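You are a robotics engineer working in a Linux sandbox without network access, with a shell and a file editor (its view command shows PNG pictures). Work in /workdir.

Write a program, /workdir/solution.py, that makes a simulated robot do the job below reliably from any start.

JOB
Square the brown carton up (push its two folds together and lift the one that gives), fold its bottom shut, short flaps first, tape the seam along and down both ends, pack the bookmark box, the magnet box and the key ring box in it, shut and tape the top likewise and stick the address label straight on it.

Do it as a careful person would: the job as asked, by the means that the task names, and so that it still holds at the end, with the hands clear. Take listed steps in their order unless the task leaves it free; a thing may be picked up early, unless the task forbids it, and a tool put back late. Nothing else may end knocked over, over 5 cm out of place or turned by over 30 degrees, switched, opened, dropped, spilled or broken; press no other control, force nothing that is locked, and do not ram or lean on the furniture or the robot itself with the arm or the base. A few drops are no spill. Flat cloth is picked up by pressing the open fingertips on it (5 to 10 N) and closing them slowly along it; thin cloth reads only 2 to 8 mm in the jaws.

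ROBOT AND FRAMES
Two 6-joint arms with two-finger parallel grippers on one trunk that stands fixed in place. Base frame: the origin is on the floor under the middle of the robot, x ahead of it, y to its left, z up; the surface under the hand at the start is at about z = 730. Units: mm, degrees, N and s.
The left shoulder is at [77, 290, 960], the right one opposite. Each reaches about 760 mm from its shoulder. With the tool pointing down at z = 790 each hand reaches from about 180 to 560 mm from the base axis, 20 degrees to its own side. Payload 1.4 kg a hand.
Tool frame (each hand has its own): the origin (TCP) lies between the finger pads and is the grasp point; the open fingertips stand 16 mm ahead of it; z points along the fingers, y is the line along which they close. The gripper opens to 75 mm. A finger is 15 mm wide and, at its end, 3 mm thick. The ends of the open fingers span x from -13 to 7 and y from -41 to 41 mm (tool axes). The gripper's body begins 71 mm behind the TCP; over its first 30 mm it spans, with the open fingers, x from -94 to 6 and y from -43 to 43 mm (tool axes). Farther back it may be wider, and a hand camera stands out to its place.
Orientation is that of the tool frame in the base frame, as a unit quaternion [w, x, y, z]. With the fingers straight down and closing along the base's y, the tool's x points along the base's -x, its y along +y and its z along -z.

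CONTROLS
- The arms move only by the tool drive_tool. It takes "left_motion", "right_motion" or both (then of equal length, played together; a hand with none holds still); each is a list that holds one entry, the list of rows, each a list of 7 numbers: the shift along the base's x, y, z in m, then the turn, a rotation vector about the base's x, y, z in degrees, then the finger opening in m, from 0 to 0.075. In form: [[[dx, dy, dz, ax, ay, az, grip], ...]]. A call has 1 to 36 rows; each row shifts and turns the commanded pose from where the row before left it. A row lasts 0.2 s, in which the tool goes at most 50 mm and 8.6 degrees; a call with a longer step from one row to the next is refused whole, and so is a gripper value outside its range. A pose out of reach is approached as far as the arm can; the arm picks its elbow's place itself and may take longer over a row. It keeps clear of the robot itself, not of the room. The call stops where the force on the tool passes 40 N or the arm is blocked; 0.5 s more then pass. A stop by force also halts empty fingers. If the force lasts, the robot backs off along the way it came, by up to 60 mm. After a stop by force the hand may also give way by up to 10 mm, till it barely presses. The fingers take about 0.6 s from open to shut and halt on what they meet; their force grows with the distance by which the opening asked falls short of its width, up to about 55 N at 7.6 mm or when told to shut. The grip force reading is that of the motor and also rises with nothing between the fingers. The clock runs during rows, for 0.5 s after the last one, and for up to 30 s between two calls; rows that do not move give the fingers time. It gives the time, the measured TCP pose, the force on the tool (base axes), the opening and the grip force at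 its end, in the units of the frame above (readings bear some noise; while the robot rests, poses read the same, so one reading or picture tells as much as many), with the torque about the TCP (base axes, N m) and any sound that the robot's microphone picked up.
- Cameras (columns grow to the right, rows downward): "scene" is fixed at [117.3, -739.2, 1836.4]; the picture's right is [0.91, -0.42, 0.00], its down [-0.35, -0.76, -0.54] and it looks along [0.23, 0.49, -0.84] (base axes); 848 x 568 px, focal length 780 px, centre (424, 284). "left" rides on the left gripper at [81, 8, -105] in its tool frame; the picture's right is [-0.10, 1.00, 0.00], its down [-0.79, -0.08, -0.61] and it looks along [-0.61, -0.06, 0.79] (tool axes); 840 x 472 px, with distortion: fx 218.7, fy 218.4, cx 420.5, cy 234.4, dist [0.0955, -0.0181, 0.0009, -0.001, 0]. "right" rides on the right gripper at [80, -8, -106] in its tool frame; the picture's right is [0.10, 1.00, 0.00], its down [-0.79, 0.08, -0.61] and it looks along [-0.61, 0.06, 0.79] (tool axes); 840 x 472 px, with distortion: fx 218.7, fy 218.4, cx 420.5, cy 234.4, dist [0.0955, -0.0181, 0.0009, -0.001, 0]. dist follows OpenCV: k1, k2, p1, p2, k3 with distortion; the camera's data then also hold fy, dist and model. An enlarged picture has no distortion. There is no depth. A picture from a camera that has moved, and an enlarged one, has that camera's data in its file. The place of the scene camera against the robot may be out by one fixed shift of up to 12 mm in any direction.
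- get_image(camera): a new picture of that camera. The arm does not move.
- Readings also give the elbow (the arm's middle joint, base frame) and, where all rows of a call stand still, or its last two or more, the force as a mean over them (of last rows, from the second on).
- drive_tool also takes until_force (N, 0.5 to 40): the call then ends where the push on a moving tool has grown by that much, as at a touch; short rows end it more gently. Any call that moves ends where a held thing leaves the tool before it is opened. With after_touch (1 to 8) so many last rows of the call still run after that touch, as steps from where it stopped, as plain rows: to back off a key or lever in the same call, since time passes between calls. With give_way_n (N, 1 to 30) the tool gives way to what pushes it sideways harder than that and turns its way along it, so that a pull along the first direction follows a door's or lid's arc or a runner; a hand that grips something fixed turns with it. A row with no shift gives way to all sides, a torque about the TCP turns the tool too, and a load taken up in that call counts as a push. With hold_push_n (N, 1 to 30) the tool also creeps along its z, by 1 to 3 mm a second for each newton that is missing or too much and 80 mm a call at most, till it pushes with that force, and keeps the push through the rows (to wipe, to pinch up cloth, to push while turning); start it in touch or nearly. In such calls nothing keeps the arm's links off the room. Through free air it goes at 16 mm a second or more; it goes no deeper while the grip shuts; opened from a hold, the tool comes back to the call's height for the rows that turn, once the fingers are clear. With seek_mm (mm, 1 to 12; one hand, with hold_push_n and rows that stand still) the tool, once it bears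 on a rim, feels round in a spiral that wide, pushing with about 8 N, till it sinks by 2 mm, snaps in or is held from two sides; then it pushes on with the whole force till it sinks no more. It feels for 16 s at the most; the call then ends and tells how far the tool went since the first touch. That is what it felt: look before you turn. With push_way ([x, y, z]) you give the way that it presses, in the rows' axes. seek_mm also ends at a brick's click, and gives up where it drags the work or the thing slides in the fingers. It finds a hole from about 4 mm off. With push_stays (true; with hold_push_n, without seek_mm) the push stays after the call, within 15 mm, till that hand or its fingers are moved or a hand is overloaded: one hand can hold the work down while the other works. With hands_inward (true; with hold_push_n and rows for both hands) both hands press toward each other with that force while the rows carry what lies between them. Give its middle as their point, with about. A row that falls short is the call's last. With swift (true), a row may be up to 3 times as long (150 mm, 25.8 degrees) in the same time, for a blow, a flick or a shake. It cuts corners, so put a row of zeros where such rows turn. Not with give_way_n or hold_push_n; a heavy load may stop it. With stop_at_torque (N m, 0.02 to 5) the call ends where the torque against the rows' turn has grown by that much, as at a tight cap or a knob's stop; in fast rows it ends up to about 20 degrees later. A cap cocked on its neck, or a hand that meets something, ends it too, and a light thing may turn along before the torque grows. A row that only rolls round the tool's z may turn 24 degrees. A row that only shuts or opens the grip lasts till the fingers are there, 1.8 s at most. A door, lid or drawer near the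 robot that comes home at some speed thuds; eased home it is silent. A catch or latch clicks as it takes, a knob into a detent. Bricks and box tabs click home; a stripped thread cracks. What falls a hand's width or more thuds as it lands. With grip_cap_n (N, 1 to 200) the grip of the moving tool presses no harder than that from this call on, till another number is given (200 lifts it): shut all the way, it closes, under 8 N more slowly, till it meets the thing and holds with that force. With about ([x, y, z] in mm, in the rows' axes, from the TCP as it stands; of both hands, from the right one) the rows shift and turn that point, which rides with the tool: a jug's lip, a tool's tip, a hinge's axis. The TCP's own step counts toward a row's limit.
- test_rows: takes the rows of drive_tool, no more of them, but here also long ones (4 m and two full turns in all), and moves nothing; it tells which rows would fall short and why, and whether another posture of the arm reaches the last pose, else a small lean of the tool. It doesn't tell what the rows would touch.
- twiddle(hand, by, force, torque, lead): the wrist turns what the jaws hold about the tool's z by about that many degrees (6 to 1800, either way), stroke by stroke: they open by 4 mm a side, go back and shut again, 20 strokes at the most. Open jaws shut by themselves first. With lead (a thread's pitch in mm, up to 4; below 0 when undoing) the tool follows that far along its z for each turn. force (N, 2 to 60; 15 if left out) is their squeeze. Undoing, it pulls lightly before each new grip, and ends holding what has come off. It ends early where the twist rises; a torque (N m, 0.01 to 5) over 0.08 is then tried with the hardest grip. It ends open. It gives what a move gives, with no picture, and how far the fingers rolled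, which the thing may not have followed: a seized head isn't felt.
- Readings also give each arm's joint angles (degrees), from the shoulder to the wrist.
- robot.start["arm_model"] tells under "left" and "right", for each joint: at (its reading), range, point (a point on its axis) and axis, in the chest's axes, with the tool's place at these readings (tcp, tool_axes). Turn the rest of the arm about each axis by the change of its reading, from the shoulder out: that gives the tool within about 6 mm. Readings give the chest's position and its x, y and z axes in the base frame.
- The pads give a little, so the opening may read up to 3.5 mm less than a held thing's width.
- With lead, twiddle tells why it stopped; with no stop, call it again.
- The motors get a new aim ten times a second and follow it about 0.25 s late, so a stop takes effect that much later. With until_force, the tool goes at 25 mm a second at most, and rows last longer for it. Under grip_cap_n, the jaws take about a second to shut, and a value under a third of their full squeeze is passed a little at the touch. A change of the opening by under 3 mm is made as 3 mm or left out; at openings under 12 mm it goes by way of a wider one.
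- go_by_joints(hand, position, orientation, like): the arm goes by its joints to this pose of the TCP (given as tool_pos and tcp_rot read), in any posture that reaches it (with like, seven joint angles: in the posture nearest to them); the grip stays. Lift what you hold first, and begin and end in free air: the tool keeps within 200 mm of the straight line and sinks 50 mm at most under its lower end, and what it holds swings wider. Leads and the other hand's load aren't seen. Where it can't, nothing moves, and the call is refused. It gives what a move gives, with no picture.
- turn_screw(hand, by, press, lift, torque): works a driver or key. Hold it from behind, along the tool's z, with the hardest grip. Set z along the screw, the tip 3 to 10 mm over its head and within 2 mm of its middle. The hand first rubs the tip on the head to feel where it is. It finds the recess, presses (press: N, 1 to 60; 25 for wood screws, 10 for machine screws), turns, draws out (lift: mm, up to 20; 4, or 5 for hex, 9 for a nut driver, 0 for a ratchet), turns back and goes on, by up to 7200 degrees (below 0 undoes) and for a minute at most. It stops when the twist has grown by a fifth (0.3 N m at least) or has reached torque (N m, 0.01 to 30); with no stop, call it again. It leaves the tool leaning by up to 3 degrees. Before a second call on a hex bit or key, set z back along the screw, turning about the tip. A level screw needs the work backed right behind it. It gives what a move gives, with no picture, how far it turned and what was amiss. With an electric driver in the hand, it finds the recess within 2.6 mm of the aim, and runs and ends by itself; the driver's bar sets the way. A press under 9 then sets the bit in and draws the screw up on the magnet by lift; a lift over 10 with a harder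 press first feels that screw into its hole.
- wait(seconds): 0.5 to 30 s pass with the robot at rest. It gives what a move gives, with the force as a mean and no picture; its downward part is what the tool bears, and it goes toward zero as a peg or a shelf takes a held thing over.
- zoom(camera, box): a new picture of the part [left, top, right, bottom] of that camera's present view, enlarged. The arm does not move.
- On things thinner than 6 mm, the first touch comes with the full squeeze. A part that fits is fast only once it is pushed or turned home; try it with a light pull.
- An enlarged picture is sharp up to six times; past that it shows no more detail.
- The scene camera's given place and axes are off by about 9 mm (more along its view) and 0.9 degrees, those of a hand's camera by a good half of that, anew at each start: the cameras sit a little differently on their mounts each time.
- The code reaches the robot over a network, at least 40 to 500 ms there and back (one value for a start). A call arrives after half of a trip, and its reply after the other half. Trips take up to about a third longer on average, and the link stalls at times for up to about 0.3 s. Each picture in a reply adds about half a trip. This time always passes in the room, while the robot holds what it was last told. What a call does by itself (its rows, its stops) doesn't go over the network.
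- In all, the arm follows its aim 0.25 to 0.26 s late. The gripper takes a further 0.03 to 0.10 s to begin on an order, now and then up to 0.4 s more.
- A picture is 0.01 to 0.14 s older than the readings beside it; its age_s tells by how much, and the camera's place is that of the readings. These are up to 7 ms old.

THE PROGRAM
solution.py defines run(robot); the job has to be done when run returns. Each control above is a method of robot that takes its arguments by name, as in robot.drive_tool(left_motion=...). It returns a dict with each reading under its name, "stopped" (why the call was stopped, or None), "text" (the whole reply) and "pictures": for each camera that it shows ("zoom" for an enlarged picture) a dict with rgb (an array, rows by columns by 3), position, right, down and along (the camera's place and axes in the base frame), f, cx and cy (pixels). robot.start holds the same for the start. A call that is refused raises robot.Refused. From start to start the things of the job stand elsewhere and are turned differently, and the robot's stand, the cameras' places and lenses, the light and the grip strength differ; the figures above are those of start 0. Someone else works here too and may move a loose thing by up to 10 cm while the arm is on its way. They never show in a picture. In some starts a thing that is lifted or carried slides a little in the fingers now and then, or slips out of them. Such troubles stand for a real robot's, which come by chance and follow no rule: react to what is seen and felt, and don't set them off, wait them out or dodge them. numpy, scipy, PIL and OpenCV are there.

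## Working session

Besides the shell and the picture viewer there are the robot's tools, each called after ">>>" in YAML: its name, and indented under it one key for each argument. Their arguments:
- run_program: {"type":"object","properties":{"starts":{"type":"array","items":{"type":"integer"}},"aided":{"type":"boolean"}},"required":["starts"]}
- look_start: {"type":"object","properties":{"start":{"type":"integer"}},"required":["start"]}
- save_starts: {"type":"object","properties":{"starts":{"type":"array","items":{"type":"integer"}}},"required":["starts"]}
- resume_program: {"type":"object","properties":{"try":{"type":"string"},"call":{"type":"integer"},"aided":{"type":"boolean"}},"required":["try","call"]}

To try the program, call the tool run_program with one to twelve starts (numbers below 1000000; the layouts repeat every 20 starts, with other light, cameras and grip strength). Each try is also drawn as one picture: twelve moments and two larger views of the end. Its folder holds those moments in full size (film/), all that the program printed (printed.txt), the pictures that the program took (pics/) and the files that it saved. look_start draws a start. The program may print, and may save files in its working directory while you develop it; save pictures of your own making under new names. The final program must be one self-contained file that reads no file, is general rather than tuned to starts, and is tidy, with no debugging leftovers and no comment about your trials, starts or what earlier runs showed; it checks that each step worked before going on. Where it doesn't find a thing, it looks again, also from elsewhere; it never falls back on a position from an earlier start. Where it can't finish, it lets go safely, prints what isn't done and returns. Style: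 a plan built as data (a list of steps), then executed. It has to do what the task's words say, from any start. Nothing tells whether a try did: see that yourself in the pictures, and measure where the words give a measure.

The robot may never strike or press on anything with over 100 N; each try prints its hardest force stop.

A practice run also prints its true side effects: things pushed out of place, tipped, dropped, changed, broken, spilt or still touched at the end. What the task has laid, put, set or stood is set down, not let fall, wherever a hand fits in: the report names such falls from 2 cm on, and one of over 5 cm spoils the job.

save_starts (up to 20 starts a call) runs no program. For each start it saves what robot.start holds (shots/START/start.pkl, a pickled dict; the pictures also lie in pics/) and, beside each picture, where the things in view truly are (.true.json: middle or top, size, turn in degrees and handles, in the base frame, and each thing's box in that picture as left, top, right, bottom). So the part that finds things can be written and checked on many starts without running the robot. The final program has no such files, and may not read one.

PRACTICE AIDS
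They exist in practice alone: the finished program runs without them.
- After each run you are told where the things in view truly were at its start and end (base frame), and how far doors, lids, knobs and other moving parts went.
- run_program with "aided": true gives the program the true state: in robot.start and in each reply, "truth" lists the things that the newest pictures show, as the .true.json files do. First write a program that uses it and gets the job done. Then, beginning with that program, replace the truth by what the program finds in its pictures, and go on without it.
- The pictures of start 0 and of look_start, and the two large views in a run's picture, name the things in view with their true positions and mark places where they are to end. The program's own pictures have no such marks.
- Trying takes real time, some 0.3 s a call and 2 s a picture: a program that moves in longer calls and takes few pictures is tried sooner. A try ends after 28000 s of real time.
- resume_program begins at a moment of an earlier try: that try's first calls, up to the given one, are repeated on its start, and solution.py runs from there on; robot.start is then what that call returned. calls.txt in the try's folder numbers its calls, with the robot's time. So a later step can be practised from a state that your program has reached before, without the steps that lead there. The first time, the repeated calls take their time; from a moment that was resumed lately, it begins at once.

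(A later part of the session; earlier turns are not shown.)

```bash
cd /workdir/fin; cat j_tape.py
```

```text
# ---------------------------------------------------------------- taping

GUN_UPRIGHT = rz(-90) @ np.array([[0, 1, 0], [0, 0, -1], [-1, 0, 0]])
GUN_IN_HAND = Gun(vec(0, 0, 0), np.eye(3)).seen_from(gun_aim(Gun(vec(0, 0, 0), np.eye(3)), WORKING_GRASP))
Stop = namedtuple("Stop", "along height pitch against force", defaults=(None, 0.0))
Stop.__doc__ = "A place of the gun's roller along the seam and over the top, the gun's pitch, and what it bears on."
RIGHT_END, TOP, LEFT_END = (0, 1, 0), (0, 0, -1), (0, -1, 0)
BESIDE = Stop(-200, 30, 5)
SET_ON = [Stop(-165, -30, 5), Stop(-150, -42, 2), Stop(-135, -42, 2)]
UP_THE_END = [Stop(-128, -42, 2, RIGHT_END), *(Stop(-125, height, 2, RIGHT_END, 7) for height in (-42, -26, -10))]
OVER_THE_EDGE = [Stop(-125, height, min(5 + 2 * height, 28), RIGHT_END, 3.5) for height in range(0, 31, 5)]
FIRST_HALF = [Stop(along, 11.5, pitch, TOP, 7) for along, pitch in ((-85, 28), (-55, 21), (-25, 14), (2, 10))]
SECOND_HALF = [Stop(along, 11.5, pitch, TOP, 7) for along, pitch in ((30, 17), (58, 28), (82, 39), (100, 48))]
DOWN_THE_END = [Stop(116, 11.5, 50, TOP, 5), Stop(138, 11.5, 50, TOP, 4), Stop(138, -2, 50), Stop(135, -14, 50),
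                *(Stop(125, height, 50, LEFT_END, 5 - 0.09 * height) for height in (-14, -28, -44)), Stop(140, -44, 50, LEFT_END)]
TEAR_OFF = [Stop(along, -42, pitch) for along, pitch in
            ((160, 45), (175, 35), (190, 25), (200, 20), (210, 15), (220, 10), (230, 10), (240, 10))] + [Stop(240, 40, 10)]


def roller_aim(held, carton, stop):
    """The aim that brings the gun, as it lies in the hand, to a stop."""
    rotation = carton.rotation @ GUN_UPRIGHT @ rz(stop.pitch)
    gun = Gun(carton.at(0, stop.along, 52.7 + stop.height) - rotation @ GUN_ROLLER, rotation)
    return replace(held.aim_for(gun), at=held.at(*GUN_ROLLER), push=stop.force * carton.rotation @ (stop.against or NO_PUSH))


def anchor(carton, along, up=0, out=0):
    """The left fingertips on the far flap, where they keep the carton from sliding, or above it."""
    aim = tip_at(carton.at(56 + 55 * out, along + (30 - along) * out, 55.7 + up), carton.rotation @ leaning(-120, 60))
    return aim if up else aim.pushing(carton.rotation @ (0, 1.5, -18))


def best_anchor(job, held, carton, floor=-math.inf):
    """How far along the carton the left hand leaves room for the right to tape the left end, and the margin."""
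    def score(along, low):
        moments = [{LEFT: anchor(carton, along, up), RIGHT: roller_aim(held, carton, DOWN_THE_END[k]), "cargo": {RIGHT: held}}
                   for up, k in ((0, 1), (0, 3), (70, -1))]
        return job.rig.ease(moments, [CARTON, GUN], max(low, floor))
    return best((-15, 20, 60), score, 18)


def taping_moments(carton):
    stops = (BESIDE, SET_ON[1], UP_THE_END[-1], SECOND_HALF[-1], *TEAR_OFF[-2:])
    return ([{RIGHT: roller_aim(GUN_IN_HAND, carton, stop), "cargo": {RIGHT: GUN_IN_HAND}} for stop in stops]
            + [{LEFT: aim} for aim in (near_press(carton, 90, 5), anchor(carton, 0, 37, 1))])


def taping_ease(job, carton, floor):
    least = carton_ease(job, long_moments(carton), between(job.carton, carton, 2), floor)
    if least > floor:
        least = min(least, job.rig.ease(taping_moments(carton), [CARTON, GUN], floor))
    return min(least, best_anchor(job, GUN_IN_HAND, carton, floor)[1]) if least > floor else least


def taping_place(job):
    spots = nearest_first(both_ways(15, 3) + [-60, -70, -80], both_ways(20, 3) + [-80, -100], both_ways(5, 2) + [-15, -20])
    return choose((job.carton.placed(vec(410 + x, -100 + y, 0), 46 + yaw) for x, y, yaw in spots),
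                  partial(taping_ease, job), "tape the carton", enough=16)


def roll(job, stops):
    """Takes the gun through the stops, at each making up for what it is off, except against the carton."""
    arm = job.rig[RIGHT]
    for stop in stops:
        job.rig.move({RIGHT: roller_aim(arm.cargo, job.carton, stop)}, speed=8, turn=4)
        if norm(arm.here().point - arm.aim.point) > 28:
            raise Trouble("the tape gun has caught on something")
        arm.correct(0.7, job.carton.rotation @ (stop.against or NO_PUSH))


def climb(job):
    """Raises the roller, which bears on the right end, until it rolls over the edge onto the top."""
    arm = job.rig[RIGHT]
    for stop in OVER_THE_EDGE:
        job.rig.move({RIGHT: roller_aim(arm.cargo, job.carton, stop)}, speed=6, turn=3)
        if (arm.here().point - arm.aim.point) @ job.carton.rotation[:, 1] > 14:
            return
    raise Trouble("the tape gun's roller does not get over the edge")


def lay_tape(job):
    """Runs one strip up the right end, along the seam and down the left end, and tears it off."""
    rig, carton = job.rig, job.carton
    steady = partial(anchor, carton, best_anchor(job, rig[RIGHT].cargo, carton)[0])
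    job.holding = False
    rig.move({LEFT: rig[LEFT].aim.pushing(carton.rotation @ (0, -2, -15))})
    rig.heard.clear()
    roll(job, SET_ON + UP_THE_END)
    climb(job)
    roll(job, FIRST_HALF)
    job.carton = replace(carton.folded(**dict.fromkeys(SIDES, 90)), taped=True)
    clear = rig[LEFT].aim.moved(carton.rotation @ (6, 4, 25))
    rig.move({LEFT: rig[LEFT].aim.up(0)}, speed=4, loose=True)
    rig.move({LEFT: clear}, {LEFT: clear.moved(carton.rotation @ (64, 16, 20))}, {LEFT: steady(37, 1)}, loose=True)
    roll(job, SECOND_HALF)
    rig.move({LEFT: steady(27)}, {LEFT: steady(3)})
    rig.move({LEFT: steady()}, speed=5)
    roll(job, DOWN_THE_END)
    rig.move({LEFT: steady(70)})
    job.park(LEFT)
    job.sealed = "snap" not in rig.heard
    roll(job, TEAR_OFF)


def view_ends(job):
    """Looks at the carton from both ends of its seam, and gives the two views."""
    carton, views = job.carton, []
    for hand, eye, target in ((LEFT, (-20, 240, 220), (0, 90, 20)), (RIGHT, (-160, -250, 130), (60, -150, 0))):
        job.park(OTHER[hand])
        views.append(job.view_from(hand, carton.at(*eye), carton.at(*target)))
    if not job.accept(CARTON, locate(carton, views, job.screens(CARTON), {"x": 21, "y": 21, "yaw": 12}, ["shear"])):
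        job.find(CARTON, RIGHT, afresh=True)
        if displacement(carton, job.carton) > 30:
            raise Moved("the carton has moved")
    return views


def hold_flaps(job):
    """Brings the left hand back onto the long flaps, whether a faulty strip keeps them down or not."""
    view_ends(job)
    if not job.carton.taped:
        return fold_longs(job)
    bring_in_reach(job, taping_place(job), taping_moments)
    job.park(RIGHT)
    job.rig.travel({LEFT: near_press(job.carton, 90, 80)})
    job.rig.move({LEFT: near_press(job.carton, 90, 20)})
    job.rig.settle(LEFT)
    job.rig.move({LEFT: near_press(job.carton, 90, 4)}, {LEFT: near_press(job.carton, 90, 4, 12)}, speed=4)
    job.holding = True


def tape(job):
    rig = job.rig
    if not job.sealed:
        if not job.holding:
            hold_flaps(job)
        ready_gun(job)
        pick_gun(job, WORKING_GRASP)
        rig.move({RIGHT: rig[RIGHT].aim.up(80)}, speed=15)
        rig.travel({RIGHT: roller_aim(rig[RIGHT].cargo, job.carton, BESIDE)}, speed=30)
        rig.settle(RIGHT)
        job.sight_load(RIGHT, HANDS)
        lay_tape(job)
        put_back(job, RIGHT)


def bare(carton, views, face, spots):
    """How many of the spots on a face are seen to look no different from the card on either side of them."""
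    points = np.array([[carton.at(*spot) + across * carton.rotation[:, 0] for spot in spots] for across in (7, -7, 45, -45)])
    contrast = np.full(len(spots), -np.inf)
    for view in views:
        colours, valid = view.sample(view.colours(), points)
        valid = valid.all(0) & (unit(view.centre - points[0]) @ carton.rotation @ face < -0.2)
        difference = np.linalg.norm((colours[:2] - colours[2:].mean(0)) * (0.25, 1, 0.4), axis=-1).min(0)
        contrast[valid] = np.maximum(contrast, difference)[valid]
    return int((np.isfinite(contrast) & (contrast < 0.04)).sum())


def check_tape(job):
    """Looks at the strip. Where part of it is missing, the seam is taped again."""
    tape(job)
    views = view_ends(job)
    faces = {"top": (TOP, [(0, along, 52.7) for along in range(-96, 97, 6)]),
             **{f"{hand} end": (face, [(0, 113.4 * SIDE[hand], height) for height in range(40, 15, -4)])
                for hand, face in ((LEFT, LEFT_END), (RIGHT, RIGHT_END))}}
    missing = [name for name, face in faces.items() if bare(job.carton, views, *face) > 1]
    if missing or not job.carton.taped:
        job.sealed = False
        raise Trouble(f"tape is missing on the {' and the '.join(missing or ['flaps'])}")
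```

```bash
cd /workdir/dev; grep -B6 -A3 "PRINT.*held thing left" ../runs/098_start31/log.txt | cut -c1-200; for r in ../runs/09[678]* ../runs/100*; do grep -B3 "PRINT.*pack.*held thing left" $r/log.txt | cut -c1-150; done; sed -n '/^class Thing/,/^class Table/p' ../fin/d_things.py
```

```text
#269 pick_gun:1952/m R[411,-654,743] F[-1,1,1] g60 
#270 pick_gun:1955/s R[412,-653,744] F[1,-2,-1] g60 
#271 pick_gun:1955/s R[411,-652,743] F[1,-2,-1] g60 
#272 pick_gun:1956/g R[411,-653,744] F[1,-1,0] g22 
#273 tape:2710/m R[413,-654,835] F[0,1,-7] g22 
#274 tape:2711/t R[597,-302,1082] F[0,0,0] g0 c[424,-99,861] w88 b:90,90,86,87 t:0,0,-1,2 >> heard: thud stopped in row 31 (right hand): the held thing left the tool
PRINT Trying to tape the bottom: stopped in row 31 (right hand): the held thing left the tool.
#275 free_hands:3219 
#276 back_off:3211/m R[561,-329,1152] F[-1,0,0] g25 c[424,-100,861] w88 b:90,90,86,86 t:0,0,-1,2
#277 view_from:1599/t R[530,-306,974] F[-2,1,0] g75 
#607 pick_box:1797/g R[318,-14,738] F[0,0,0] g51 
#608 lift_off:1811/m R[319,-14,791] F[1,0,0] g51 
#609 approach:1660/t R[282,13,897] F[-1,1,0] g37  >> heard: thud stopped in row 6 (right hand): the held thing left the tool
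PRINT Trying to pack the key ring box: stopped in row 6 (right hand): the held thing left the tool.
#542 pick_box:1797/g R[319,-14,739] F[0,0,0] g51 
#543 lift_off:1811/m R[318,-15,792] F[-1,0,-1] g51 
#544 approach:1660/t R[394,-50,949] F[2,1,0] g31  >> heard: thud stopped in row 7 (right hand): the held thing left the tool
PRINT Trying to pack the key ring box: stopped in row 7 (right hand): the held thing left the tool.
#473 pick_box:1818/g R[331,-9,744] F[-1,-1,1] g54 
#474 lift_off:1832/m R[331,-11,795] F[0,-1,-2] g54 
#475 approach:1681/t R[367,29,957] F[0,-1,0] g22  >> stopped in row 5 (right hand): the held thing left the tool
PRINT Trying to pack the magnet box: stopped in row 5 (right hand): the held thing left the tool.
class Thing:
    """Something with a pose, edges to be seen and blocks to be kept clear of."""
    centre: np.ndarray
    rotation: np.ndarray
    spacing, weight, balance = 12, 0.0, (0, 0, 0)

    @property
    def yaw(self):
        return wrap(heading(self.rotation[:, 1]) - 90)

    def at(self, x, y, z):
        return self.centre + self.rotation @ (x, y, z)

    def placed(self, spot, yaw):
        return replace(self, centre=at_height(spot, self.centre[2]), rotation=rz(yaw - self.yaw) @ self.rotation)

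    def seen_from(self, aim):
        """The thing in the frame of a tool."""
        return replace(self, centre=(self.centre - aim.tcp) @ aim.rotation, rotation=aim.rotation.T @ self.rotation)

    def carried(self, aim):
        """A thing given in the frame of a tool, in the base frame."""
        return replace(self, centre=aim.tcp + aim.rotation @ self.centre, rotation=aim.rotation @ self.rotation)

    def aim_for(self, target, grip=0.0):
        """For a thing given in the frame of a tool: the aim that brings it to the target's pose."""
        rotation = target.rotation @ self.rotation.T
        return Aim(target.centre - rotation @ self.centre, rotation, grip)

    @cached_property
    def outline(self):
        """Points along all of its edges."""
        points = [np.linspace(a, b, 2 + int(norm(b - a) / 30)) for a, b in self.edges()]
        return np.vstack(points) @ self.rotation.T + self.centre

    @cached_property
    def bulk(self):
        return np.column_stack([self.outline, np.full(len(self.outline), 3)])

    def varied(self, name, amount):
            return replace(self, centre=self.centre + amount * np.eye(3)["xyz".index(name)])
        if name == "yaw":
            return replace(self, rotation=rz(amount) @ self.rotation)
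        return replace(self, rotation=self.rotation @ {"roll": rx, "pitch": ry, "turn": rz}[name](amount))

    def parts(self):
        return []

    def blocks(self):
        return [Block(self.at(*part.centre), self.rotation @ part.rotation, part.half) for part in self.parts()]

    def screens(self):
        """The blocks that hide what lies behind them."""
        return self.blocks()

    def edges(self):
        return []

    def sharp(self):
        """Which of the edges can be seen as such."""
        return np.ones(len(self.edges()), bool)


@dataclass(frozen=True)
class Unknown(Thing):
    """The space in which anything may stand before the robot has looked."""

    def parts(self):
        return [spanning((100, -900, 600), (1000, 330, 815)), spanning((-400, 330, 600), (1000, 1200, 880)),
                block(vec(490, -220, TABLE_Z) + ry(30) @ (60, 0, 150), ry(30), (60, 330, 160))]


@dataclass(frozen=True)
class Table(Thing):
```

```bash
cd /workdir/dev; cat off.py; for s in 0 2 15; do echo == $s; grep -A22 "PRINT INJECT" ../runs/099_start$s/log.txt | grep -E "see|view_from|PRINT" | cut -c1-130 | head -9; done
```

```text
"""offline access to the final modules and to recorded runs"""
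import sys,os,glob,types,json,pickle
os.makedirs('/tmp/off',exist_ok=True); os.chdir('/tmp/off')
_src=''.join(open(f).read() for f in sorted(glob.glob('/workdir/fin/[a-z]_*.py')))+open('/workdir/dev/hook.py').read()
mod=types.ModuleType('solution'); sys.modules['solution']=mod; exec(compile(_src,'/tmp/off/solution.py','exec'),mod.__dict__); open('/tmp/off/solution.py','w').write(_src)
globals().update({k:v for k,v in mod.__dict__.items() if not k.startswith('__')})
mod.Fixed=namedtuple('Fixed','solids'); mod.SPY[:]=[None]; mod._log=sys.stdout
def rundir(r): return sorted(glob.glob(f'/workdir/runs/{r}' if '_' in r else f'/workdir/runs/{r}*'))[0] if r else sorted(glob.glob('/workdir/runs/*'),key=os.path.getmtime)[-1]
def obj(r,name): return undump(open(glob.glob(f'{rundir(r)}/{name}*')[0],'rb').read())
def metas(r):
    f=open(rundir(r)+'/views.pkl','rb'); o=[]
    while True:
        try: o.append(pickle.load(f))
        except EOFError: return o
def views_of(r,rig=None,pick=None):
    fs=[f for f in sorted(glob.glob(rundir(r)+'/pics/*.png'),key=lambda f:int(os.path.basename(f).split('_')[0])) if not os.path.basename(f).startswith('000')]
    M=metas(r); o=[]; fs=fs[len(fs)-M[-1]['number']:] if len(fs)>M[-1]['number'] and False else fs
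    for k,m in enumerate(M):
        if pick is not None and k not in pick and k-len(M) not in pick: continue
        v=View.__new__(View); v.__dict__.update(m); v.file=fs[m['number']-1]; assert v.hand in v.file,(v.file,v.hand); v.rgb=cv2.imread(v.file)[...,::-1].copy()
        if rig: v.place(rig)
        o.append(v)
    return o
def save(im,n='a'): cv2.imwrite(f'/workdir/w/{n}.png',np.ascontiguousarray(im[...,::-1]))
def tile(ims,cols):
    ims=list(ims)+[np.zeros_like(ims[0])]*(-len(ims)%cols); return np.vstack([np.hstack(ims[i:i+cols]) for i in range(0,len(ims),cols)])
def true_things(s):
    T={}
    for f in glob.glob(f'/workdir/shots/{s%20}/pics/*.true.json'):
        for t in json.load(open(f))['things']: T[t['name']]=t
    return T

def shots(run,pics):
    """the views with these picture numbers, placed"""
    job=undump(open(sorted(glob.glob(rundir(run)+'/state*'))[0],'rb').read())
    return views_of(run,job.rig,[k for k,m in enumerate(metas(run)) if m['number'] in pics])
def drawn(v,things,col=(255,0,0),im=None):
    im=v.rgb.copy() if im is None else im
    for t in things:
        for a,b in t.edges():
            P=np.linspace(t.at(*a),t.at(*b),8); px=v.pixels(P)
            if (((P-v.centre)@v.rotation)[:,2]>5).all(): cv2.polylines(im,[np.round(px*8).astype('i4')],False,col,1,cv2.LINE_AA,3)
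    return im
== 0
PRINT INJECT 12 ['move', 'climb', 'lay_tape']
PRINT Trying to tape the bottom: stopped (injected): the held thing left the tool.
  see tape p64 m0.38/414 [535,-175,759] y-27 err[20,10,-308] 10.6 REJECTED
  see tape p64 m0.00/0 [580,-529,759] y95 err[65,-344,-308] 43.0 REJECTED
  see tape p65 m0.36/414 [535,-176,759] y-27 err[20,9,-308] 10.7 REJECTED
  see tape p65 m0.00/0 [580,-529,759] y95 err[65,-344,-308] 43.0 REJECTED
  see tape p66 m0.35/1080 [532,-164,759] y-32 err[-36,362,2] 17.0 REJECTED
  see tape p66 m0.00/0 [580,-529,759] y95 err[12,-3,2] -36.0 REJECTED
  see tape p67 m0.25/1566 [509,-170,759] y-34 err[-59,356,2] 14.8 REJECTED
== 2
PRINT INJECT 3 ['move', 'settle', 'tape']
PRINT Trying to tape the bottom: stopped (injected): the held thing left the tool.
  see tape p64 m0.22/828 [625,-254,759] y-24 err[19,8,-335] 7.0 REJECTED
  see tape p64 m0.00/0 [538,-445,759] y-85 err[-68,-183,-335] 36.0 REJECTED
  see tape p65 m0.17/1548 [626,-253,759] y-24 err[20,9,-335] 7.4 REJECTED
  see tape p65 m0.35/1539 [528,-383,759] y126 err[-78,-121,-335] -23.3 REJECTED
  see tape p66 m0.24/2286 [628,-253,759] y-24 err[121,140,2] 29.3 REJECTED
  see tape p66 m0.30/1755 [512,-410,759] y127 err[5,-17,2] -0.4 REJECTED
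  see tape p67 m0.20/3087 [628,-253,759] y-24 err[121,140,2] 29.2 REJECTED
== 15
PRINT INJECT 3 ['move', 'settle', 'tape']
PRINT Trying to tape the bottom: stopped (injected): the held thing left the tool.
  see tape p62 m0.20/900 [612,-282,759] y-15 err[7,-10,-331] 18.7 REJECTED
  see tape p62 m0.76/1080 [754,-344,759] y100 err[149,-72,-331] 44.0 REJECTED
  see tape p63 m0.18/1800 [618,-275,759] y-19 err[13,-3,-331] 15.1 REJECTED
  see tape p63 m0.74/2214 [755,-344,759] y100 err[150,-72,-331] 44.2 
  see tape p64 m0.75/990 [765,-348,759] y100 err[160,-76,-331] 44.0 REJECTED
  see tape p64 m0.69/1152 [762,-349,759] y97 err[157,-77,-331] 40.6 REJECTED
  see tape p65 m0.72/2034 [763,-347,759] y100 err[158,-75,-331] 44.5 
```

```bash
cd /workdir/dev; python3 - <<'EOF'
from ed import sub
s=open('/workdir/fin/f_job.py').read()
a=s.index('    def find(self'); b=s.index('    def glance(self')
s=s[:a]+'''    def find(self, name, hand, free=(), spans=None, afresh=False):
        """Goes and looks at a thing, or at what is most like it, from more and more places until it is found."""
        if not self.busy(OTHER[hand]):
            self.park(OTHER[hand])
        views, centre = [], self.things[name].centre

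        def sights():
            for turn, out, height, short in ((0, 170, 300, 0), (-50, 200, 280, 0), (50, 200, 280, 50), (0, 100, 350, 80)):
                away = unit(at_height(SHOULDER[hand] - centre, 0))
                yield centre + out * rz(turn) @ away + height * UP, centre - short * away
            yield from SURVEYS[0][hand]

        for (eye, target), doubt in itertools.zip_longest(sights(), (0.14, 0.08, 0.04), fillvalue=0):
            views.append(self.view_from(hand, vec(*eye), vec(*target)))
            if not afresh and self.accept(name, locate(self.things[name], views, self.screens(name), {**NEARBY, **(spans or {})}, free), doubt):
                return
            fit = self.search(name, views)
            if self.accept(name, fit, doubt):
                return
            centre = fit.thing.centre if fit.seen else centre
        raise Trouble(f"the {name} can't be found")

'''+s[b:]
open('/workdir/fin/f_job.py','w').write(s)
sub('e','''{"x": 21, "y": 21, "yaw": 12}) if cover > 0.2 else Fit(gun, 0, 0)''','''{"x": 21, "y": 21, "yaw": 18}) if cover > 0.08 else Fit(gun, 0, 0)''')
EOF
echo "INJECT=[2,2,3]" > inj_a.py; ./bld stop=9 inj_a.py inj.py; python3 dry3.py 1 24 3 | cut -c1-200
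```

```text
3 ok 478c 104p 26s
```

```bash
cd /workdir/dev; python3 - <<'EOF'
from ed import sub
sub('e','''    return (fit.match - 0.3) * fit.seen
''','''    return (fit.match - 0.3) * fit.seen if fit.seen else -math.inf
''')
EOF
./bld stop=9 inj_a.py inj.py
```

```text
(no output)
```

>>> run_program:
  starts: [60,62,64,67,68,75]
  aided: true

```text
start 60: the program ran to its end; ended at 625 s after 342 calls; force stops 0; side effects: none; picture: runs/101_start60/film.png
truly, at the start (base frame, mm): brown carton middle [374.0, -142.0, 732.0], turned -74.0 degrees; bookmark box middle [524.0, 173.0, 742.0], turned 14.0 degrees; brown carton inside top [332.0, -154.0, 813.0], turned -74.0 degrees; magnet box middle [499.0, 50.0, 746.0], turned -18.0 degrees; key ring box middle [341.0, 78.0, 744.0], turned -61.0 degrees; address label middle [680.0, 113.0, 805.0], turned -113.0 degrees; chipboard gift tag middle [340.0, 640.0, 761.0], turned -7.0 degrees; brown carton front bottom flap middle [287.0, -167.0, 732.0], turned to 0.0 degrees (shut 90.0, open 0.0); brown carton left bottom flap middle [282.0, -136.0, 738.0], turned to 0.0 degrees (shut 90.0, open 0.0); brown carton back bottom flap middle [330.0, -320.0, 741.0], turned to 0.0 degrees (shut 90.0, open 0.0); brown carton left wall middle [366.0, -113.0, 738.0], turned to 2.0 degrees (shut 90.0, open 0.0); brown carton back wall middle [418.0, -295.0, 741.0], turned to 178.0 degrees (shut 90.0, open 0.0); kitchen scale tare button middle [365.0, 724.0, 779.0], slid to -0.0 (shut 0.0, open 2.0); chipboard gift tag middle [170.0, 640.0, 761.0], turned 6.0 degrees; brown carton left top flap middle [450.0, -89.0, 738.0], turned to 0.0 degrees (shut 90.0, open 0.0); brown carton front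 top flap middle [462.0, -116.0, 732.0], turned to 0.0 degrees (shut 90.0, open 0.0)
truly, at the end (base frame, mm): brown carton middle [341.0, -136.0, 861.0], turned -46.0 degrees; bookmark box middle [524.0, 173.0, 742.0], turned 14.0 degrees; brown carton inside top [400.0, -80.0, 906.0], turned -46.0 degrees; magnet box middle [296.0, 258.0, 746.0], turned 0.0 degrees; key ring box middle [415.0, 269.0, 744.0], turned 0.0 degrees; address label middle [680.0, 113.0, 805.0], turned -113.0 degrees; brown carton front bottom flap middle [365.0, -114.0, 937.0], turned to 53.1 degrees (shut 90.0, open 0.0)
truly, parts that move: brown carton front bottom flap turns from 90 (shut) to 0 (open) degrees: 0 at the start, -1.6 to 90.3 on the way, 53.1 at the end; brown carton left bottom flap turns from 90 (shut) to 0 (open) degrees: 0 at the start, -0.3 to 136 on the way, 88.7 at the end; brown carton back bottom flap turns from 90 (shut) to 0 (open) degrees: 0 at the start, -10 to 90.3 on the way, 53.1 at the end; brown carton left wall turns from 90 (shut) to 0 (open) degrees: 2 at the start, 2 to 130.8 on the way, 88 at the end; brown carton back wall turns from 90 (shut) to 0 (open) degrees: 178 at the start, 49.2 to 178 on the way, 92 at the end; kitchen scale tare button slides from 0 (shut) to 2 (open) mm: -0 at the start, -0 to -0 on the way, -0 at the end; brown carton left top flap turns from 90 (shut) to 0 (open) degrees: 0 at the start, 0 to 0 on the way, -0 at the end; brown carton front top flap turns from 90 (shut) to 0 (open) degrees: 0 at the start, -2.2 to 1.2 on the way, -1.3 at the end

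start 62: the program ran to its end; ended at 861 s after 512 calls; force stops 0; side effects: none; picture: runs/101_start62/film.png
truly, at the start (base frame, mm): brown carton middle [471.0, -127.0, 732.0], turned -101.0 degrees; bookmark box middle [405.0, 201.0, 742.0], turned -27.0 degrees; brown carton inside top [427.0, -119.0, 813.0], turned -101.0 degrees; magnet box middle [498.0, 89.0, 746.0], turned 7.0 degrees; key ring box middle [310.0, 8.0, 744.0], turned -177.0 degrees; address label middle [671.0, 44.0, 805.0], turned -61.0 degrees; chipboard gift tag middle [340.0, 590.0, 761.0], turned -7.0 degrees; brown carton front bottom flap middle [381.0, -110.0, 732.0], turned to 0.0 degrees (shut 90.0, open 0.0); brown carton left bottom flap middle [391.0, -81.0, 738.0], turned to 0.0 degrees (shut 90.0, open 0.0); kitchen scale tare button middle [365.0, 674.0, 779.0], slid to -0.0 (shut 0.0, open 2.0); brown carton back bottom flap middle [351.0, -267.0, 741.0], turned to 0.0 degrees (shut 90.0, open 0.0); chipboard gift tag middle [170.0, 590.0, 761.0], turned 6.0 degrees; brown carton left wall middle [476.0, -98.0, 738.0], turned to 2.0 degrees (shut 90.0, open 0.0); brown carton right bottom flap middle [350.0, -298.0, 735.0], turned to -0.0 degrees (shut 90.0, open 0.0); brown carton back wall middle [441.0, -284.0, 741.0], turned to 178.0 degrees (shut 90.0, open 0.0); brown carton right wall middle [436.0, -314.0, 735.0], turned to 2.0 degrees (shut 90.0, open 0.0)
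truly, at the end (base frame, mm): brown carton middle [367.0, -145.0, 861.0], turned -45.0 degrees; bookmark box middle [405.0, 201.0, 742.0], turned -27.0 degrees; brown carton inside top [425.0, -87.0, 906.0], turned -45.0 degrees; magnet box middle [564.0, 219.0, 746.0], turned 0.0 degrees; key ring box middle [278.0, 313.0, 774.0], turned -180.0 degrees; address label middle [671.0, 44.0, 805.0], turned -61.0 degrees; chipboard gift tag middle [170.0, 590.0, 761.0], turned 6.0 degrees; chipboard gift tag middle [340.0, 590.0, 761.0], turned -7.0 degrees; kitchen scale tare button middle [365.0, 674.0, 779.0], slid to -0.0 (shut 0.0, open 2.0); kitchen scale middle [310.0, 760.0, 769.0], turned 0.0 degrees; teal tape gun middle [463.0, -633.0, 757.0], turned -149.0 degrees; brown carton front bottom flap middle [390.0, -122.0, 937.0], turned to 53.2 degrees (shut 90.0, open 0.0)
truly, parts that move: brown carton front bottom flap turns from 90 (shut) to 0 (open) degrees: 0 at the start, -1.5 to 90.3 on the way, 53.2 at the end; brown carton left bottom flap turns from 90 (shut) to 0 (open) degrees: 0 at the start, -0.5 to 137 on the way, 88.9 at the end; kitchen scale tare button slides from 0 (shut) to 2 (open) mm: -0 at the start, -0 to -0 on the way, -0 at the end; brown carton back bottom flap turns from 90 (shut) to 0 (open) degrees: 0 at the start, -7.3 to 90.3 on the way, 53.2 at the end; brown carton left wall turns from 90 (shut) to 0 (open) degrees: 2 at the start, 2 to 129.7 on the way, 87.6 at the end; brown carton right bottom flap turns from 90 (shut) to 0 (open) degrees: -0 at the start, -0.3 to 136.6 on the way, 88.9 at the end; brown carton back wall turns from 90 (shut) to 0 (open) degrees: 178 at the start, 50.3 to 178 on the way, 92.4 at the end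; brown carton right wall turns from 90 (shut) to 0 (open) degrees: 2 at the start, 2 to 129.7 on the way, 87.6 at the end

start 64: the program ran to its end; ended at 712 s after 374 calls; force stops 0; side effects: none; picture: runs/101_start64/film.png
truly, at the start (base frame, mm): brown carton middle [379.0, -208.0, 732.0], turned -102.0 degrees; bookmark box middle [258.0, 106.0, 742.0], turned -116.0 degrees; brown carton inside top [336.0, -199.0, 813.0], turned -102.0 degrees; magnet box middle [443.0, 44.0, 746.0], turned 67.0 degrees; key ring box middle [224.0, -41.0, 744.0], turned 67.0 degrees; address label middle [553.0, 64.0, 805.0], turned -77.0 degrees; chipboard gift tag middle [240.0, 540.0, 761.0], turned -7.0 degrees; brown carton front bottom flap middle [290.0, -189.0, 732.0], turned to 0.0 degrees (shut 90.0, open 0.0); brown carton left bottom flap middle [300.0, -161.0, 738.0], turned to 0.0 degrees (shut 90.0, open 0.0); brown carton back bottom flap middle [256.0, -345.0, 741.0], turned to 0.0 degrees (shut 90.0, open 0.0); brown carton left wall middle [386.0, -179.0, 738.0], turned to 2.0 degrees (shut 90.0, open 0.0); brown carton back wall middle [345.0, -365.0, 741.0], turned to 178.0 degrees (shut 90.0, open 0.0); kitchen scale tare button middle [265.0, 624.0, 779.0], slid to -0.0 (shut 0.0, open 2.0); brown carton right bottom flap middle [254.0, -376.0, 735.0], turned to -0.0 degrees (shut 90.0, open 0.0); brown carton right wall middle [339.0, -394.0, 735.0], turned to 2.0 degrees (shut 90.0, open 0.0); brown carton left top flap middle [471.0, -197.0, 738.0], turned to 0.0 degrees (shut 90.0, open 0.0)
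truly, at the end (base frame, mm): brown carton middle [358.0, -159.0, 861.0], turned -44.0 degrees; brown carton inside top [414.0, -100.0, 906.0], turned -44.0 degrees; magnet box middle [450.0, 170.0, 746.0], turned -150.0 degrees; key ring box middle [224.0, 265.0, 774.0], turned 0.0 degrees; address label middle [553.0, 64.0, 805.0], turned -77.0 degrees; chipboard gift tag middle [240.0, 540.0, 761.0], turned -7.0 degrees; kitchen scale tare button middle [265.0, 624.0, 779.0], slid to -0.0 (shut 0.0, open 2.0); kitchen scale middle [210.0, 710.0, 769.0], turned 0.0 degrees; brown carton front bottom flap middle [380.0, -136.0, 937.0], turned to 53.0 degrees (shut 90.0, open 0.0); teal tape gun middle [549.0, -469.0, 784.0], turned 44.0 degrees
truly, parts that move: brown carton front bottom flap turns from 90 (shut) to 0 (open) degrees: 0 at the start, -1 to 90.3 on the way, 53 at the end; brown carton left bottom flap turns from 90 (shut) to 0 (open) degrees: 0 at the start, -0.5 to 134.4 on the way, 88.2 at the end; brown carton back bottom flap turns from 90 (shut) to 0 (open) degrees: 0 at the start, -7.3 to 90.3 on the way, 53 at the end; brown carton left wall turns from 90 (shut) to 0 (open) degrees: 2 at the start, 2 to 131.1 on the way, 88.8 at the end; brown carton back wall turns from 90 (shut) to 0 (open) degrees: 178 at the start, 48.9 to 178 on the way, 91.2 at the end; kitchen scale tare button slides from 0 (shut) to 2 (open) mm: -0 at the start, -0 to -0 on the way, -0 at the end; brown carton right bottom flap turns from 90 (shut) to 0 (open) degrees: -0 at the start, -0.2 to 138.7 on the way, 88.2 at the end; brown carton right wall turns from 90 (shut) to 0 (open) degrees: 2 at the start, 2 to 131.1 on the way, 88.8 at the end

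start 67: the program ran to its end; ended at 624 s after 349 calls; force stops 0; side effects: none; picture: runs/101_start67/film.png
truly, at the start (base frame, mm): brown carton middle [443.0, -89.0, 732.0], turned -87.0 degrees; bookmark box middle [459.0, 279.0, 742.0], turned 51.0 degrees; brown carton inside top [399.0, -92.0, 813.0], turned -87.0 degrees; magnet box middle [523.0, 127.0, 746.0], turned 24.0 degrees; key ring box middle [373.0, 126.0, 744.0], turned -145.0 degrees; address label middle [694.0, 114.0, 805.0], turned -94.0 degrees; brown carton left bottom flap middle [354.0, -64.0, 738.0], turned to 0.0 degrees (shut 90.0, open 0.0); brown carton front bottom flap middle [352.0, -94.0, 732.0], turned to 0.0 degrees (shut 90.0, open 0.0); brown carton back bottom flap middle [361.0, -254.0, 741.0], turned to 0.0 degrees (shut 90.0, open 0.0); brown carton left wall middle [441.0, -59.0, 738.0], turned to 2.0 degrees (shut 90.0, open 0.0); brown carton back wall middle [453.0, -249.0, 741.0], turned to 178.0 degrees (shut 90.0, open 0.0); brown carton left top flap middle [529.0, -54.0, 738.0], turned to 0.0 degrees (shut 90.0, open 0.0); brown carton front top flap middle [534.0, -84.0, 732.0], turned to 0.0 degrees (shut 90.0, open 0.0); brown carton back top flap middle [544.0, -243.0, 741.0], turned to 0.0 degrees (shut 90.0, open 0.0); chipboard gift tag middle [170.0, 690.0, 761.0], turned 6.0 degrees; chipboard gift tag middle [340.0, 690.0, 761.0], turned -7.0 degrees
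truly, at the end (base frame, mm): brown carton middle [368.0, -145.0, 861.0], turned -44.0 degrees; bookmark box middle [459.0, 279.0, 742.0], turned 51.0 degrees; brown carton inside top [425.0, -86.0, 906.0], turned -44.0 degrees; magnet box middle [294.0, 308.0, 746.0], turned 0.0 degrees; key ring box middle [594.0, 320.0, 744.0], turned -180.0 degrees; address label middle [694.0, 114.0, 805.0], turned -94.0 degrees; brown carton front bottom flap middle [391.0, -122.0, 937.0], turned to 53.2 degrees (shut 90.0, open 0.0)
truly, parts that move: brown carton left bottom flap turns from 90 (shut) to 0 (open) degrees: 0 at the start, 0 to 134 on the way, 88.9 at the end; brown carton front bottom flap turns from 90 (shut) to 0 (open) degrees: 0 at the start, -0.3 to 90.3 on the way, 53.2 at the end; brown carton back bottom flap turns from 90 (shut) to 0 (open) degrees: 0 at the start, -6 to 90.3 on the way, 53.2 at the end; brown carton left wall turns from 90 (shut) to 0 (open) degrees: 2 at the start, 2 to 130.8 on the way, 87.6 at the end; brown carton back wall turns from 90 (shut) to 0 (open) degrees: 178 at the start, 49.2 to 178 on the way, 92.4 at the end; brown carton left top flap turns from 90 (shut) to 0 (open) degrees: 0 at the start, 0 to 0 on the way, 0 at the end; brown carton front top flap turns from 90 (shut) to 0 (open) degrees: 0 at the start, -2.4 to 2.4 on the way, -1.3 at the end; brown carton back top flap turns from 90 (shut) to 0 (open) degrees: 0 at the start, -0.8 to 3.8 on the way, 1.7 at the end

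start 68: the program ran to its end; ended at 762 s after 416 calls; force stops 0; side effects: none; picture: runs/101_start68/film.png
truly, at the start (base frame, mm): brown carton middle [359.0, -54.0, 732.0], turned -81.0 degrees; bookmark box middle [457.0, 276.0, 742.0], turned -32.0 degrees; brown carton inside top [315.0, -61.0, 813.0], turned -81.0 degrees; magnet box middle [500.0, 117.0, 746.0], turned -4.0 degrees; key ring box middle [356.0, 132.0, 744.0], turned -47.0 degrees; address label middle [650.0, 192.0, 805.0], turned -114.0 degrees; brown carton left bottom flap middle [268.0, -38.0, 738.0], turned to 0.0 degrees (shut 90.0, open 0.0); brown carton front bottom flap middle [268.0, -68.0, 732.0], turned to 0.0 degrees (shut 90.0, open 0.0); brown carton left wall middle [354.0, -25.0, 738.0], turned to 2.0 degrees (shut 90.0, open 0.0); brown carton back bottom flap middle [293.0, -226.0, 741.0], turned to 0.0 degrees (shut 90.0, open 0.0); brown carton back wall middle [383.0, -213.0, 741.0], turned to 178.0 degrees (shut 90.0, open 0.0); brown carton left top flap middle [440.0, -11.0, 738.0], turned to 0.0 degrees (shut 90.0, open 0.0); brown carton right bottom flap middle [301.0, -256.0, 735.0], turned to -0.0 degrees (shut 90.0, open 0.0); brown carton front top flap middle [449.0, -41.0, 732.0], turned to 0.0 degrees (shut 90.0, open 0.0); brown carton right wall middle [387.0, -243.0, 735.0], turned to 2.0 degrees (shut 90.0, open 0.0); brown carton back top flap middle [473.0, -199.0, 741.0], turned to 0.0 degrees (shut 90.0, open 0.0)
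truly, at the end (base frame, mm): brown carton middle [371.0, -168.0, 861.0], turned -40.0 degrees; bookmark box middle [457.0, 276.0, 742.0], turned -32.0 degrees; brown carton inside top [423.0, -106.0, 906.0], turned -40.0 degrees; magnet box middle [296.0, 305.0, 746.0], turned 0.0 degrees; key ring box middle [548.0, 317.0, 744.0], turned 0.0 degrees; address label middle [650.0, 192.0, 805.0], turned -114.0 degrees; brown carton right wall middle [511.0, -179.0, 861.0], turned to 87.8 degrees (shut 90.0, open 0.0); brown carton right bottom flap middle [481.0, -152.0, 908.0], turned to 90.0 degrees (shut 90.0, open 0.0); brown carton front bottom flap middle [397.0, -137.0, 912.0], turned to 90.2 degrees (shut 90.0, open 0.0); brown carton right top flap middle [511.0, -180.0, 774.0], turned to -0.0 degrees (shut 90.0, open 0.0); brown carton back bottom flap middle [454.0, -78.0, 912.0], turned to 90.3 degrees (shut 90.0, open 0.0); brown carton back wall middle [480.0, -47.0, 861.0], turned to 92.2 degrees (shut 90.0, open 0.0); brown carton left bottom flap middle [370.0, -63.0, 908.0], turned to 90.0 degrees (shut 90.0, open 0.0); brown carton front top flap middle [371.0, -168.0, 770.0], turned to -0.0 degrees (shut 90.0, open 0.0); brown carton back top flap middle [480.0, -47.0, 770.0], turned to 0.1 degrees (shut 90.0, open 0.0); chipboard gift tag middle [170.0, 690.0, 761.0], turned 6.0 degrees
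truly, parts that move: brown carton left bottom flap turns from 90 (shut) to 0 (open) degrees: 0 at the start, 0 to 135.1 on the way, 90 at the end; brown carton front bottom flap turns from 90 (shut) to 0 (open) degrees: 0 at the start, -0.4 to 90.3 on the way, 90.2 at the end; brown carton left wall turns from 90 (shut) to 0 (open) degrees: 2 at the start, 2 to 130.1 on the way, 87.8 at the end; brown carton back bottom flap turns from 90 (shut) to 0 (open) degrees: 0 at the start, -5.4 to 90.3 on the way, 90.3 at the end; brown carton back wall turns from 90 (shut) to 0 (open) degrees: 178 at the start, 49.9 to 178 on the way, 92.2 at the end; brown carton left top flap turns from 90 (shut) to 0 (open) degrees: 0 at the start, 0 to 0 on the way, 0 at the end; brown carton right bottom flap turns from 90 (shut) to 0 (open) degrees: -0 at the start, -0.8 to 137.4 on the way, 90 at the end; brown carton front top flap turns from 90 (shut) to 0 (open) degrees: 0 at the start, -1.9 to 1.4 on the way, -0 at the end

start 75: the program ran to its end; ended at 565 s after 268 calls; force stops 0; side effects: none; picture: runs/101_start75/film.png
truly, at the start (base frame, mm): brown carton middle [500.0, -220.0, 732.0], turned -90.0 degrees; bookmark box middle [479.0, 127.0, 742.0], turned 170.0 degrees; brown carton inside top [455.0, -220.0, 813.0], turned -90.0 degrees; magnet box middle [533.0, -39.0, 746.0], turned -101.0 degrees; key ring box middle [432.0, 20.0, 744.0], turned 178.0 degrees; address label middle [675.0, 20.0, 805.0], turned -90.0 degrees; brown carton left bottom flap middle [413.0, -190.0, 738.0], turned to 0.0 degrees (shut 90.0, open 0.0); brown carton front bottom flap middle [409.0, -220.0, 732.0], turned to 0.0 degrees (shut 90.0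, open 0.0); brown carton left wall middle [500.0, -190.0, 738.0], turned to 2.0 degrees (shut 90.0, open 0.0); chipboard gift tag middle [220.0, 540.0, 761.0], turned 6.0 degrees; brown carton back bottom flap middle [409.0, -380.0, 741.0], turned to 0.0 degrees (shut 90.0, open 0.0); chipboard gift tag middle [390.0, 540.0, 761.0], turned -7.0 degrees; brown carton back wall middle [500.0, -380.0, 741.0], turned to 178.0 degrees (shut 90.0, open 0.0); kitchen scale tare button middle [415.0, 624.0, 779.0], slid to -0.0 (shut 0.0, open 2.0); brown carton left top flap middle [587.0, -190.0, 738.0], turned to 0.0 degrees (shut 90.0, open 0.0); brown carton front top flap middle [591.0, -220.0, 732.0], turned to 0.0 degrees (shut 90.0, open 0.0)
truly, at the end (base frame, mm): brown carton middle [500.0, -220.0, 732.0], turned -90.0 degrees; bookmark box middle [479.0, 127.0, 742.0], turned 170.0 degrees; brown carton inside top [455.0, -220.0, 813.0], turned -90.0 degrees; magnet box middle [652.0, 163.0, 746.0], turned -1.0 degrees; key ring box middle [331.0, 158.0, 744.0], turned -89.0 degrees; address label middle [675.0, 20.0, 805.0], turned -90.0 degrees; chipboard gift tag middle [390.0, 540.0, 761.0], turned -7.0 degrees; brown carton right bottom flap middle [413.0, -410.0, 735.0], turned to -0.0 degrees (shut 90.0, open 0.0); brown carton back bottom flap middle [409.0, -380.0, 741.0], turned to 0.0 degrees (shut 90.0, open 0.0); teal tape gun middle [486.0, -651.0, 759.0], turned 32.0 degrees; brown carton back wall middle [500.0, -380.0, 741.0], turned to 178.0 degrees (shut 90.0, open 0.0)
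truly, parts that move: brown carton left bottom flap turns from 90 (shut) to 0 (open) degrees: 0 at the start, 0 to 0 on the way, 0 at the end; brown carton front bottom flap turns from 90 (shut) to 0 (open) degrees: 0 at the start, 0 to 0 on the way, 0 at the end; brown carton left wall turns from 90 (shut) to 0 (open) degrees: 2 at the start, 2 to 2 on the way, 2 at the end; brown carton back bottom flap turns from 90 (shut) to 0 (open) degrees: 0 at the start, 0 to 0 on the way, 0 at the end; brown carton back wall turns from 90 (shut) to 0 (open) degrees: 178 at the start, 178 to 178 on the way, 178 at the end; kitchen scale tare button slides from 0 (shut) to 2 (open) mm: -0 at the start, -0 to -0 on the way, -0 at the end; brown carton left top flap turns from 90 (shut) to 0 (open) degrees: 0 at the start, 0 to 0 on the way, 0 at the end; brown carton front top flap turns from 90 (shut) to 0 (open) degrees: 0 at the start, 0 to 0 on the way, 0 at the end
```

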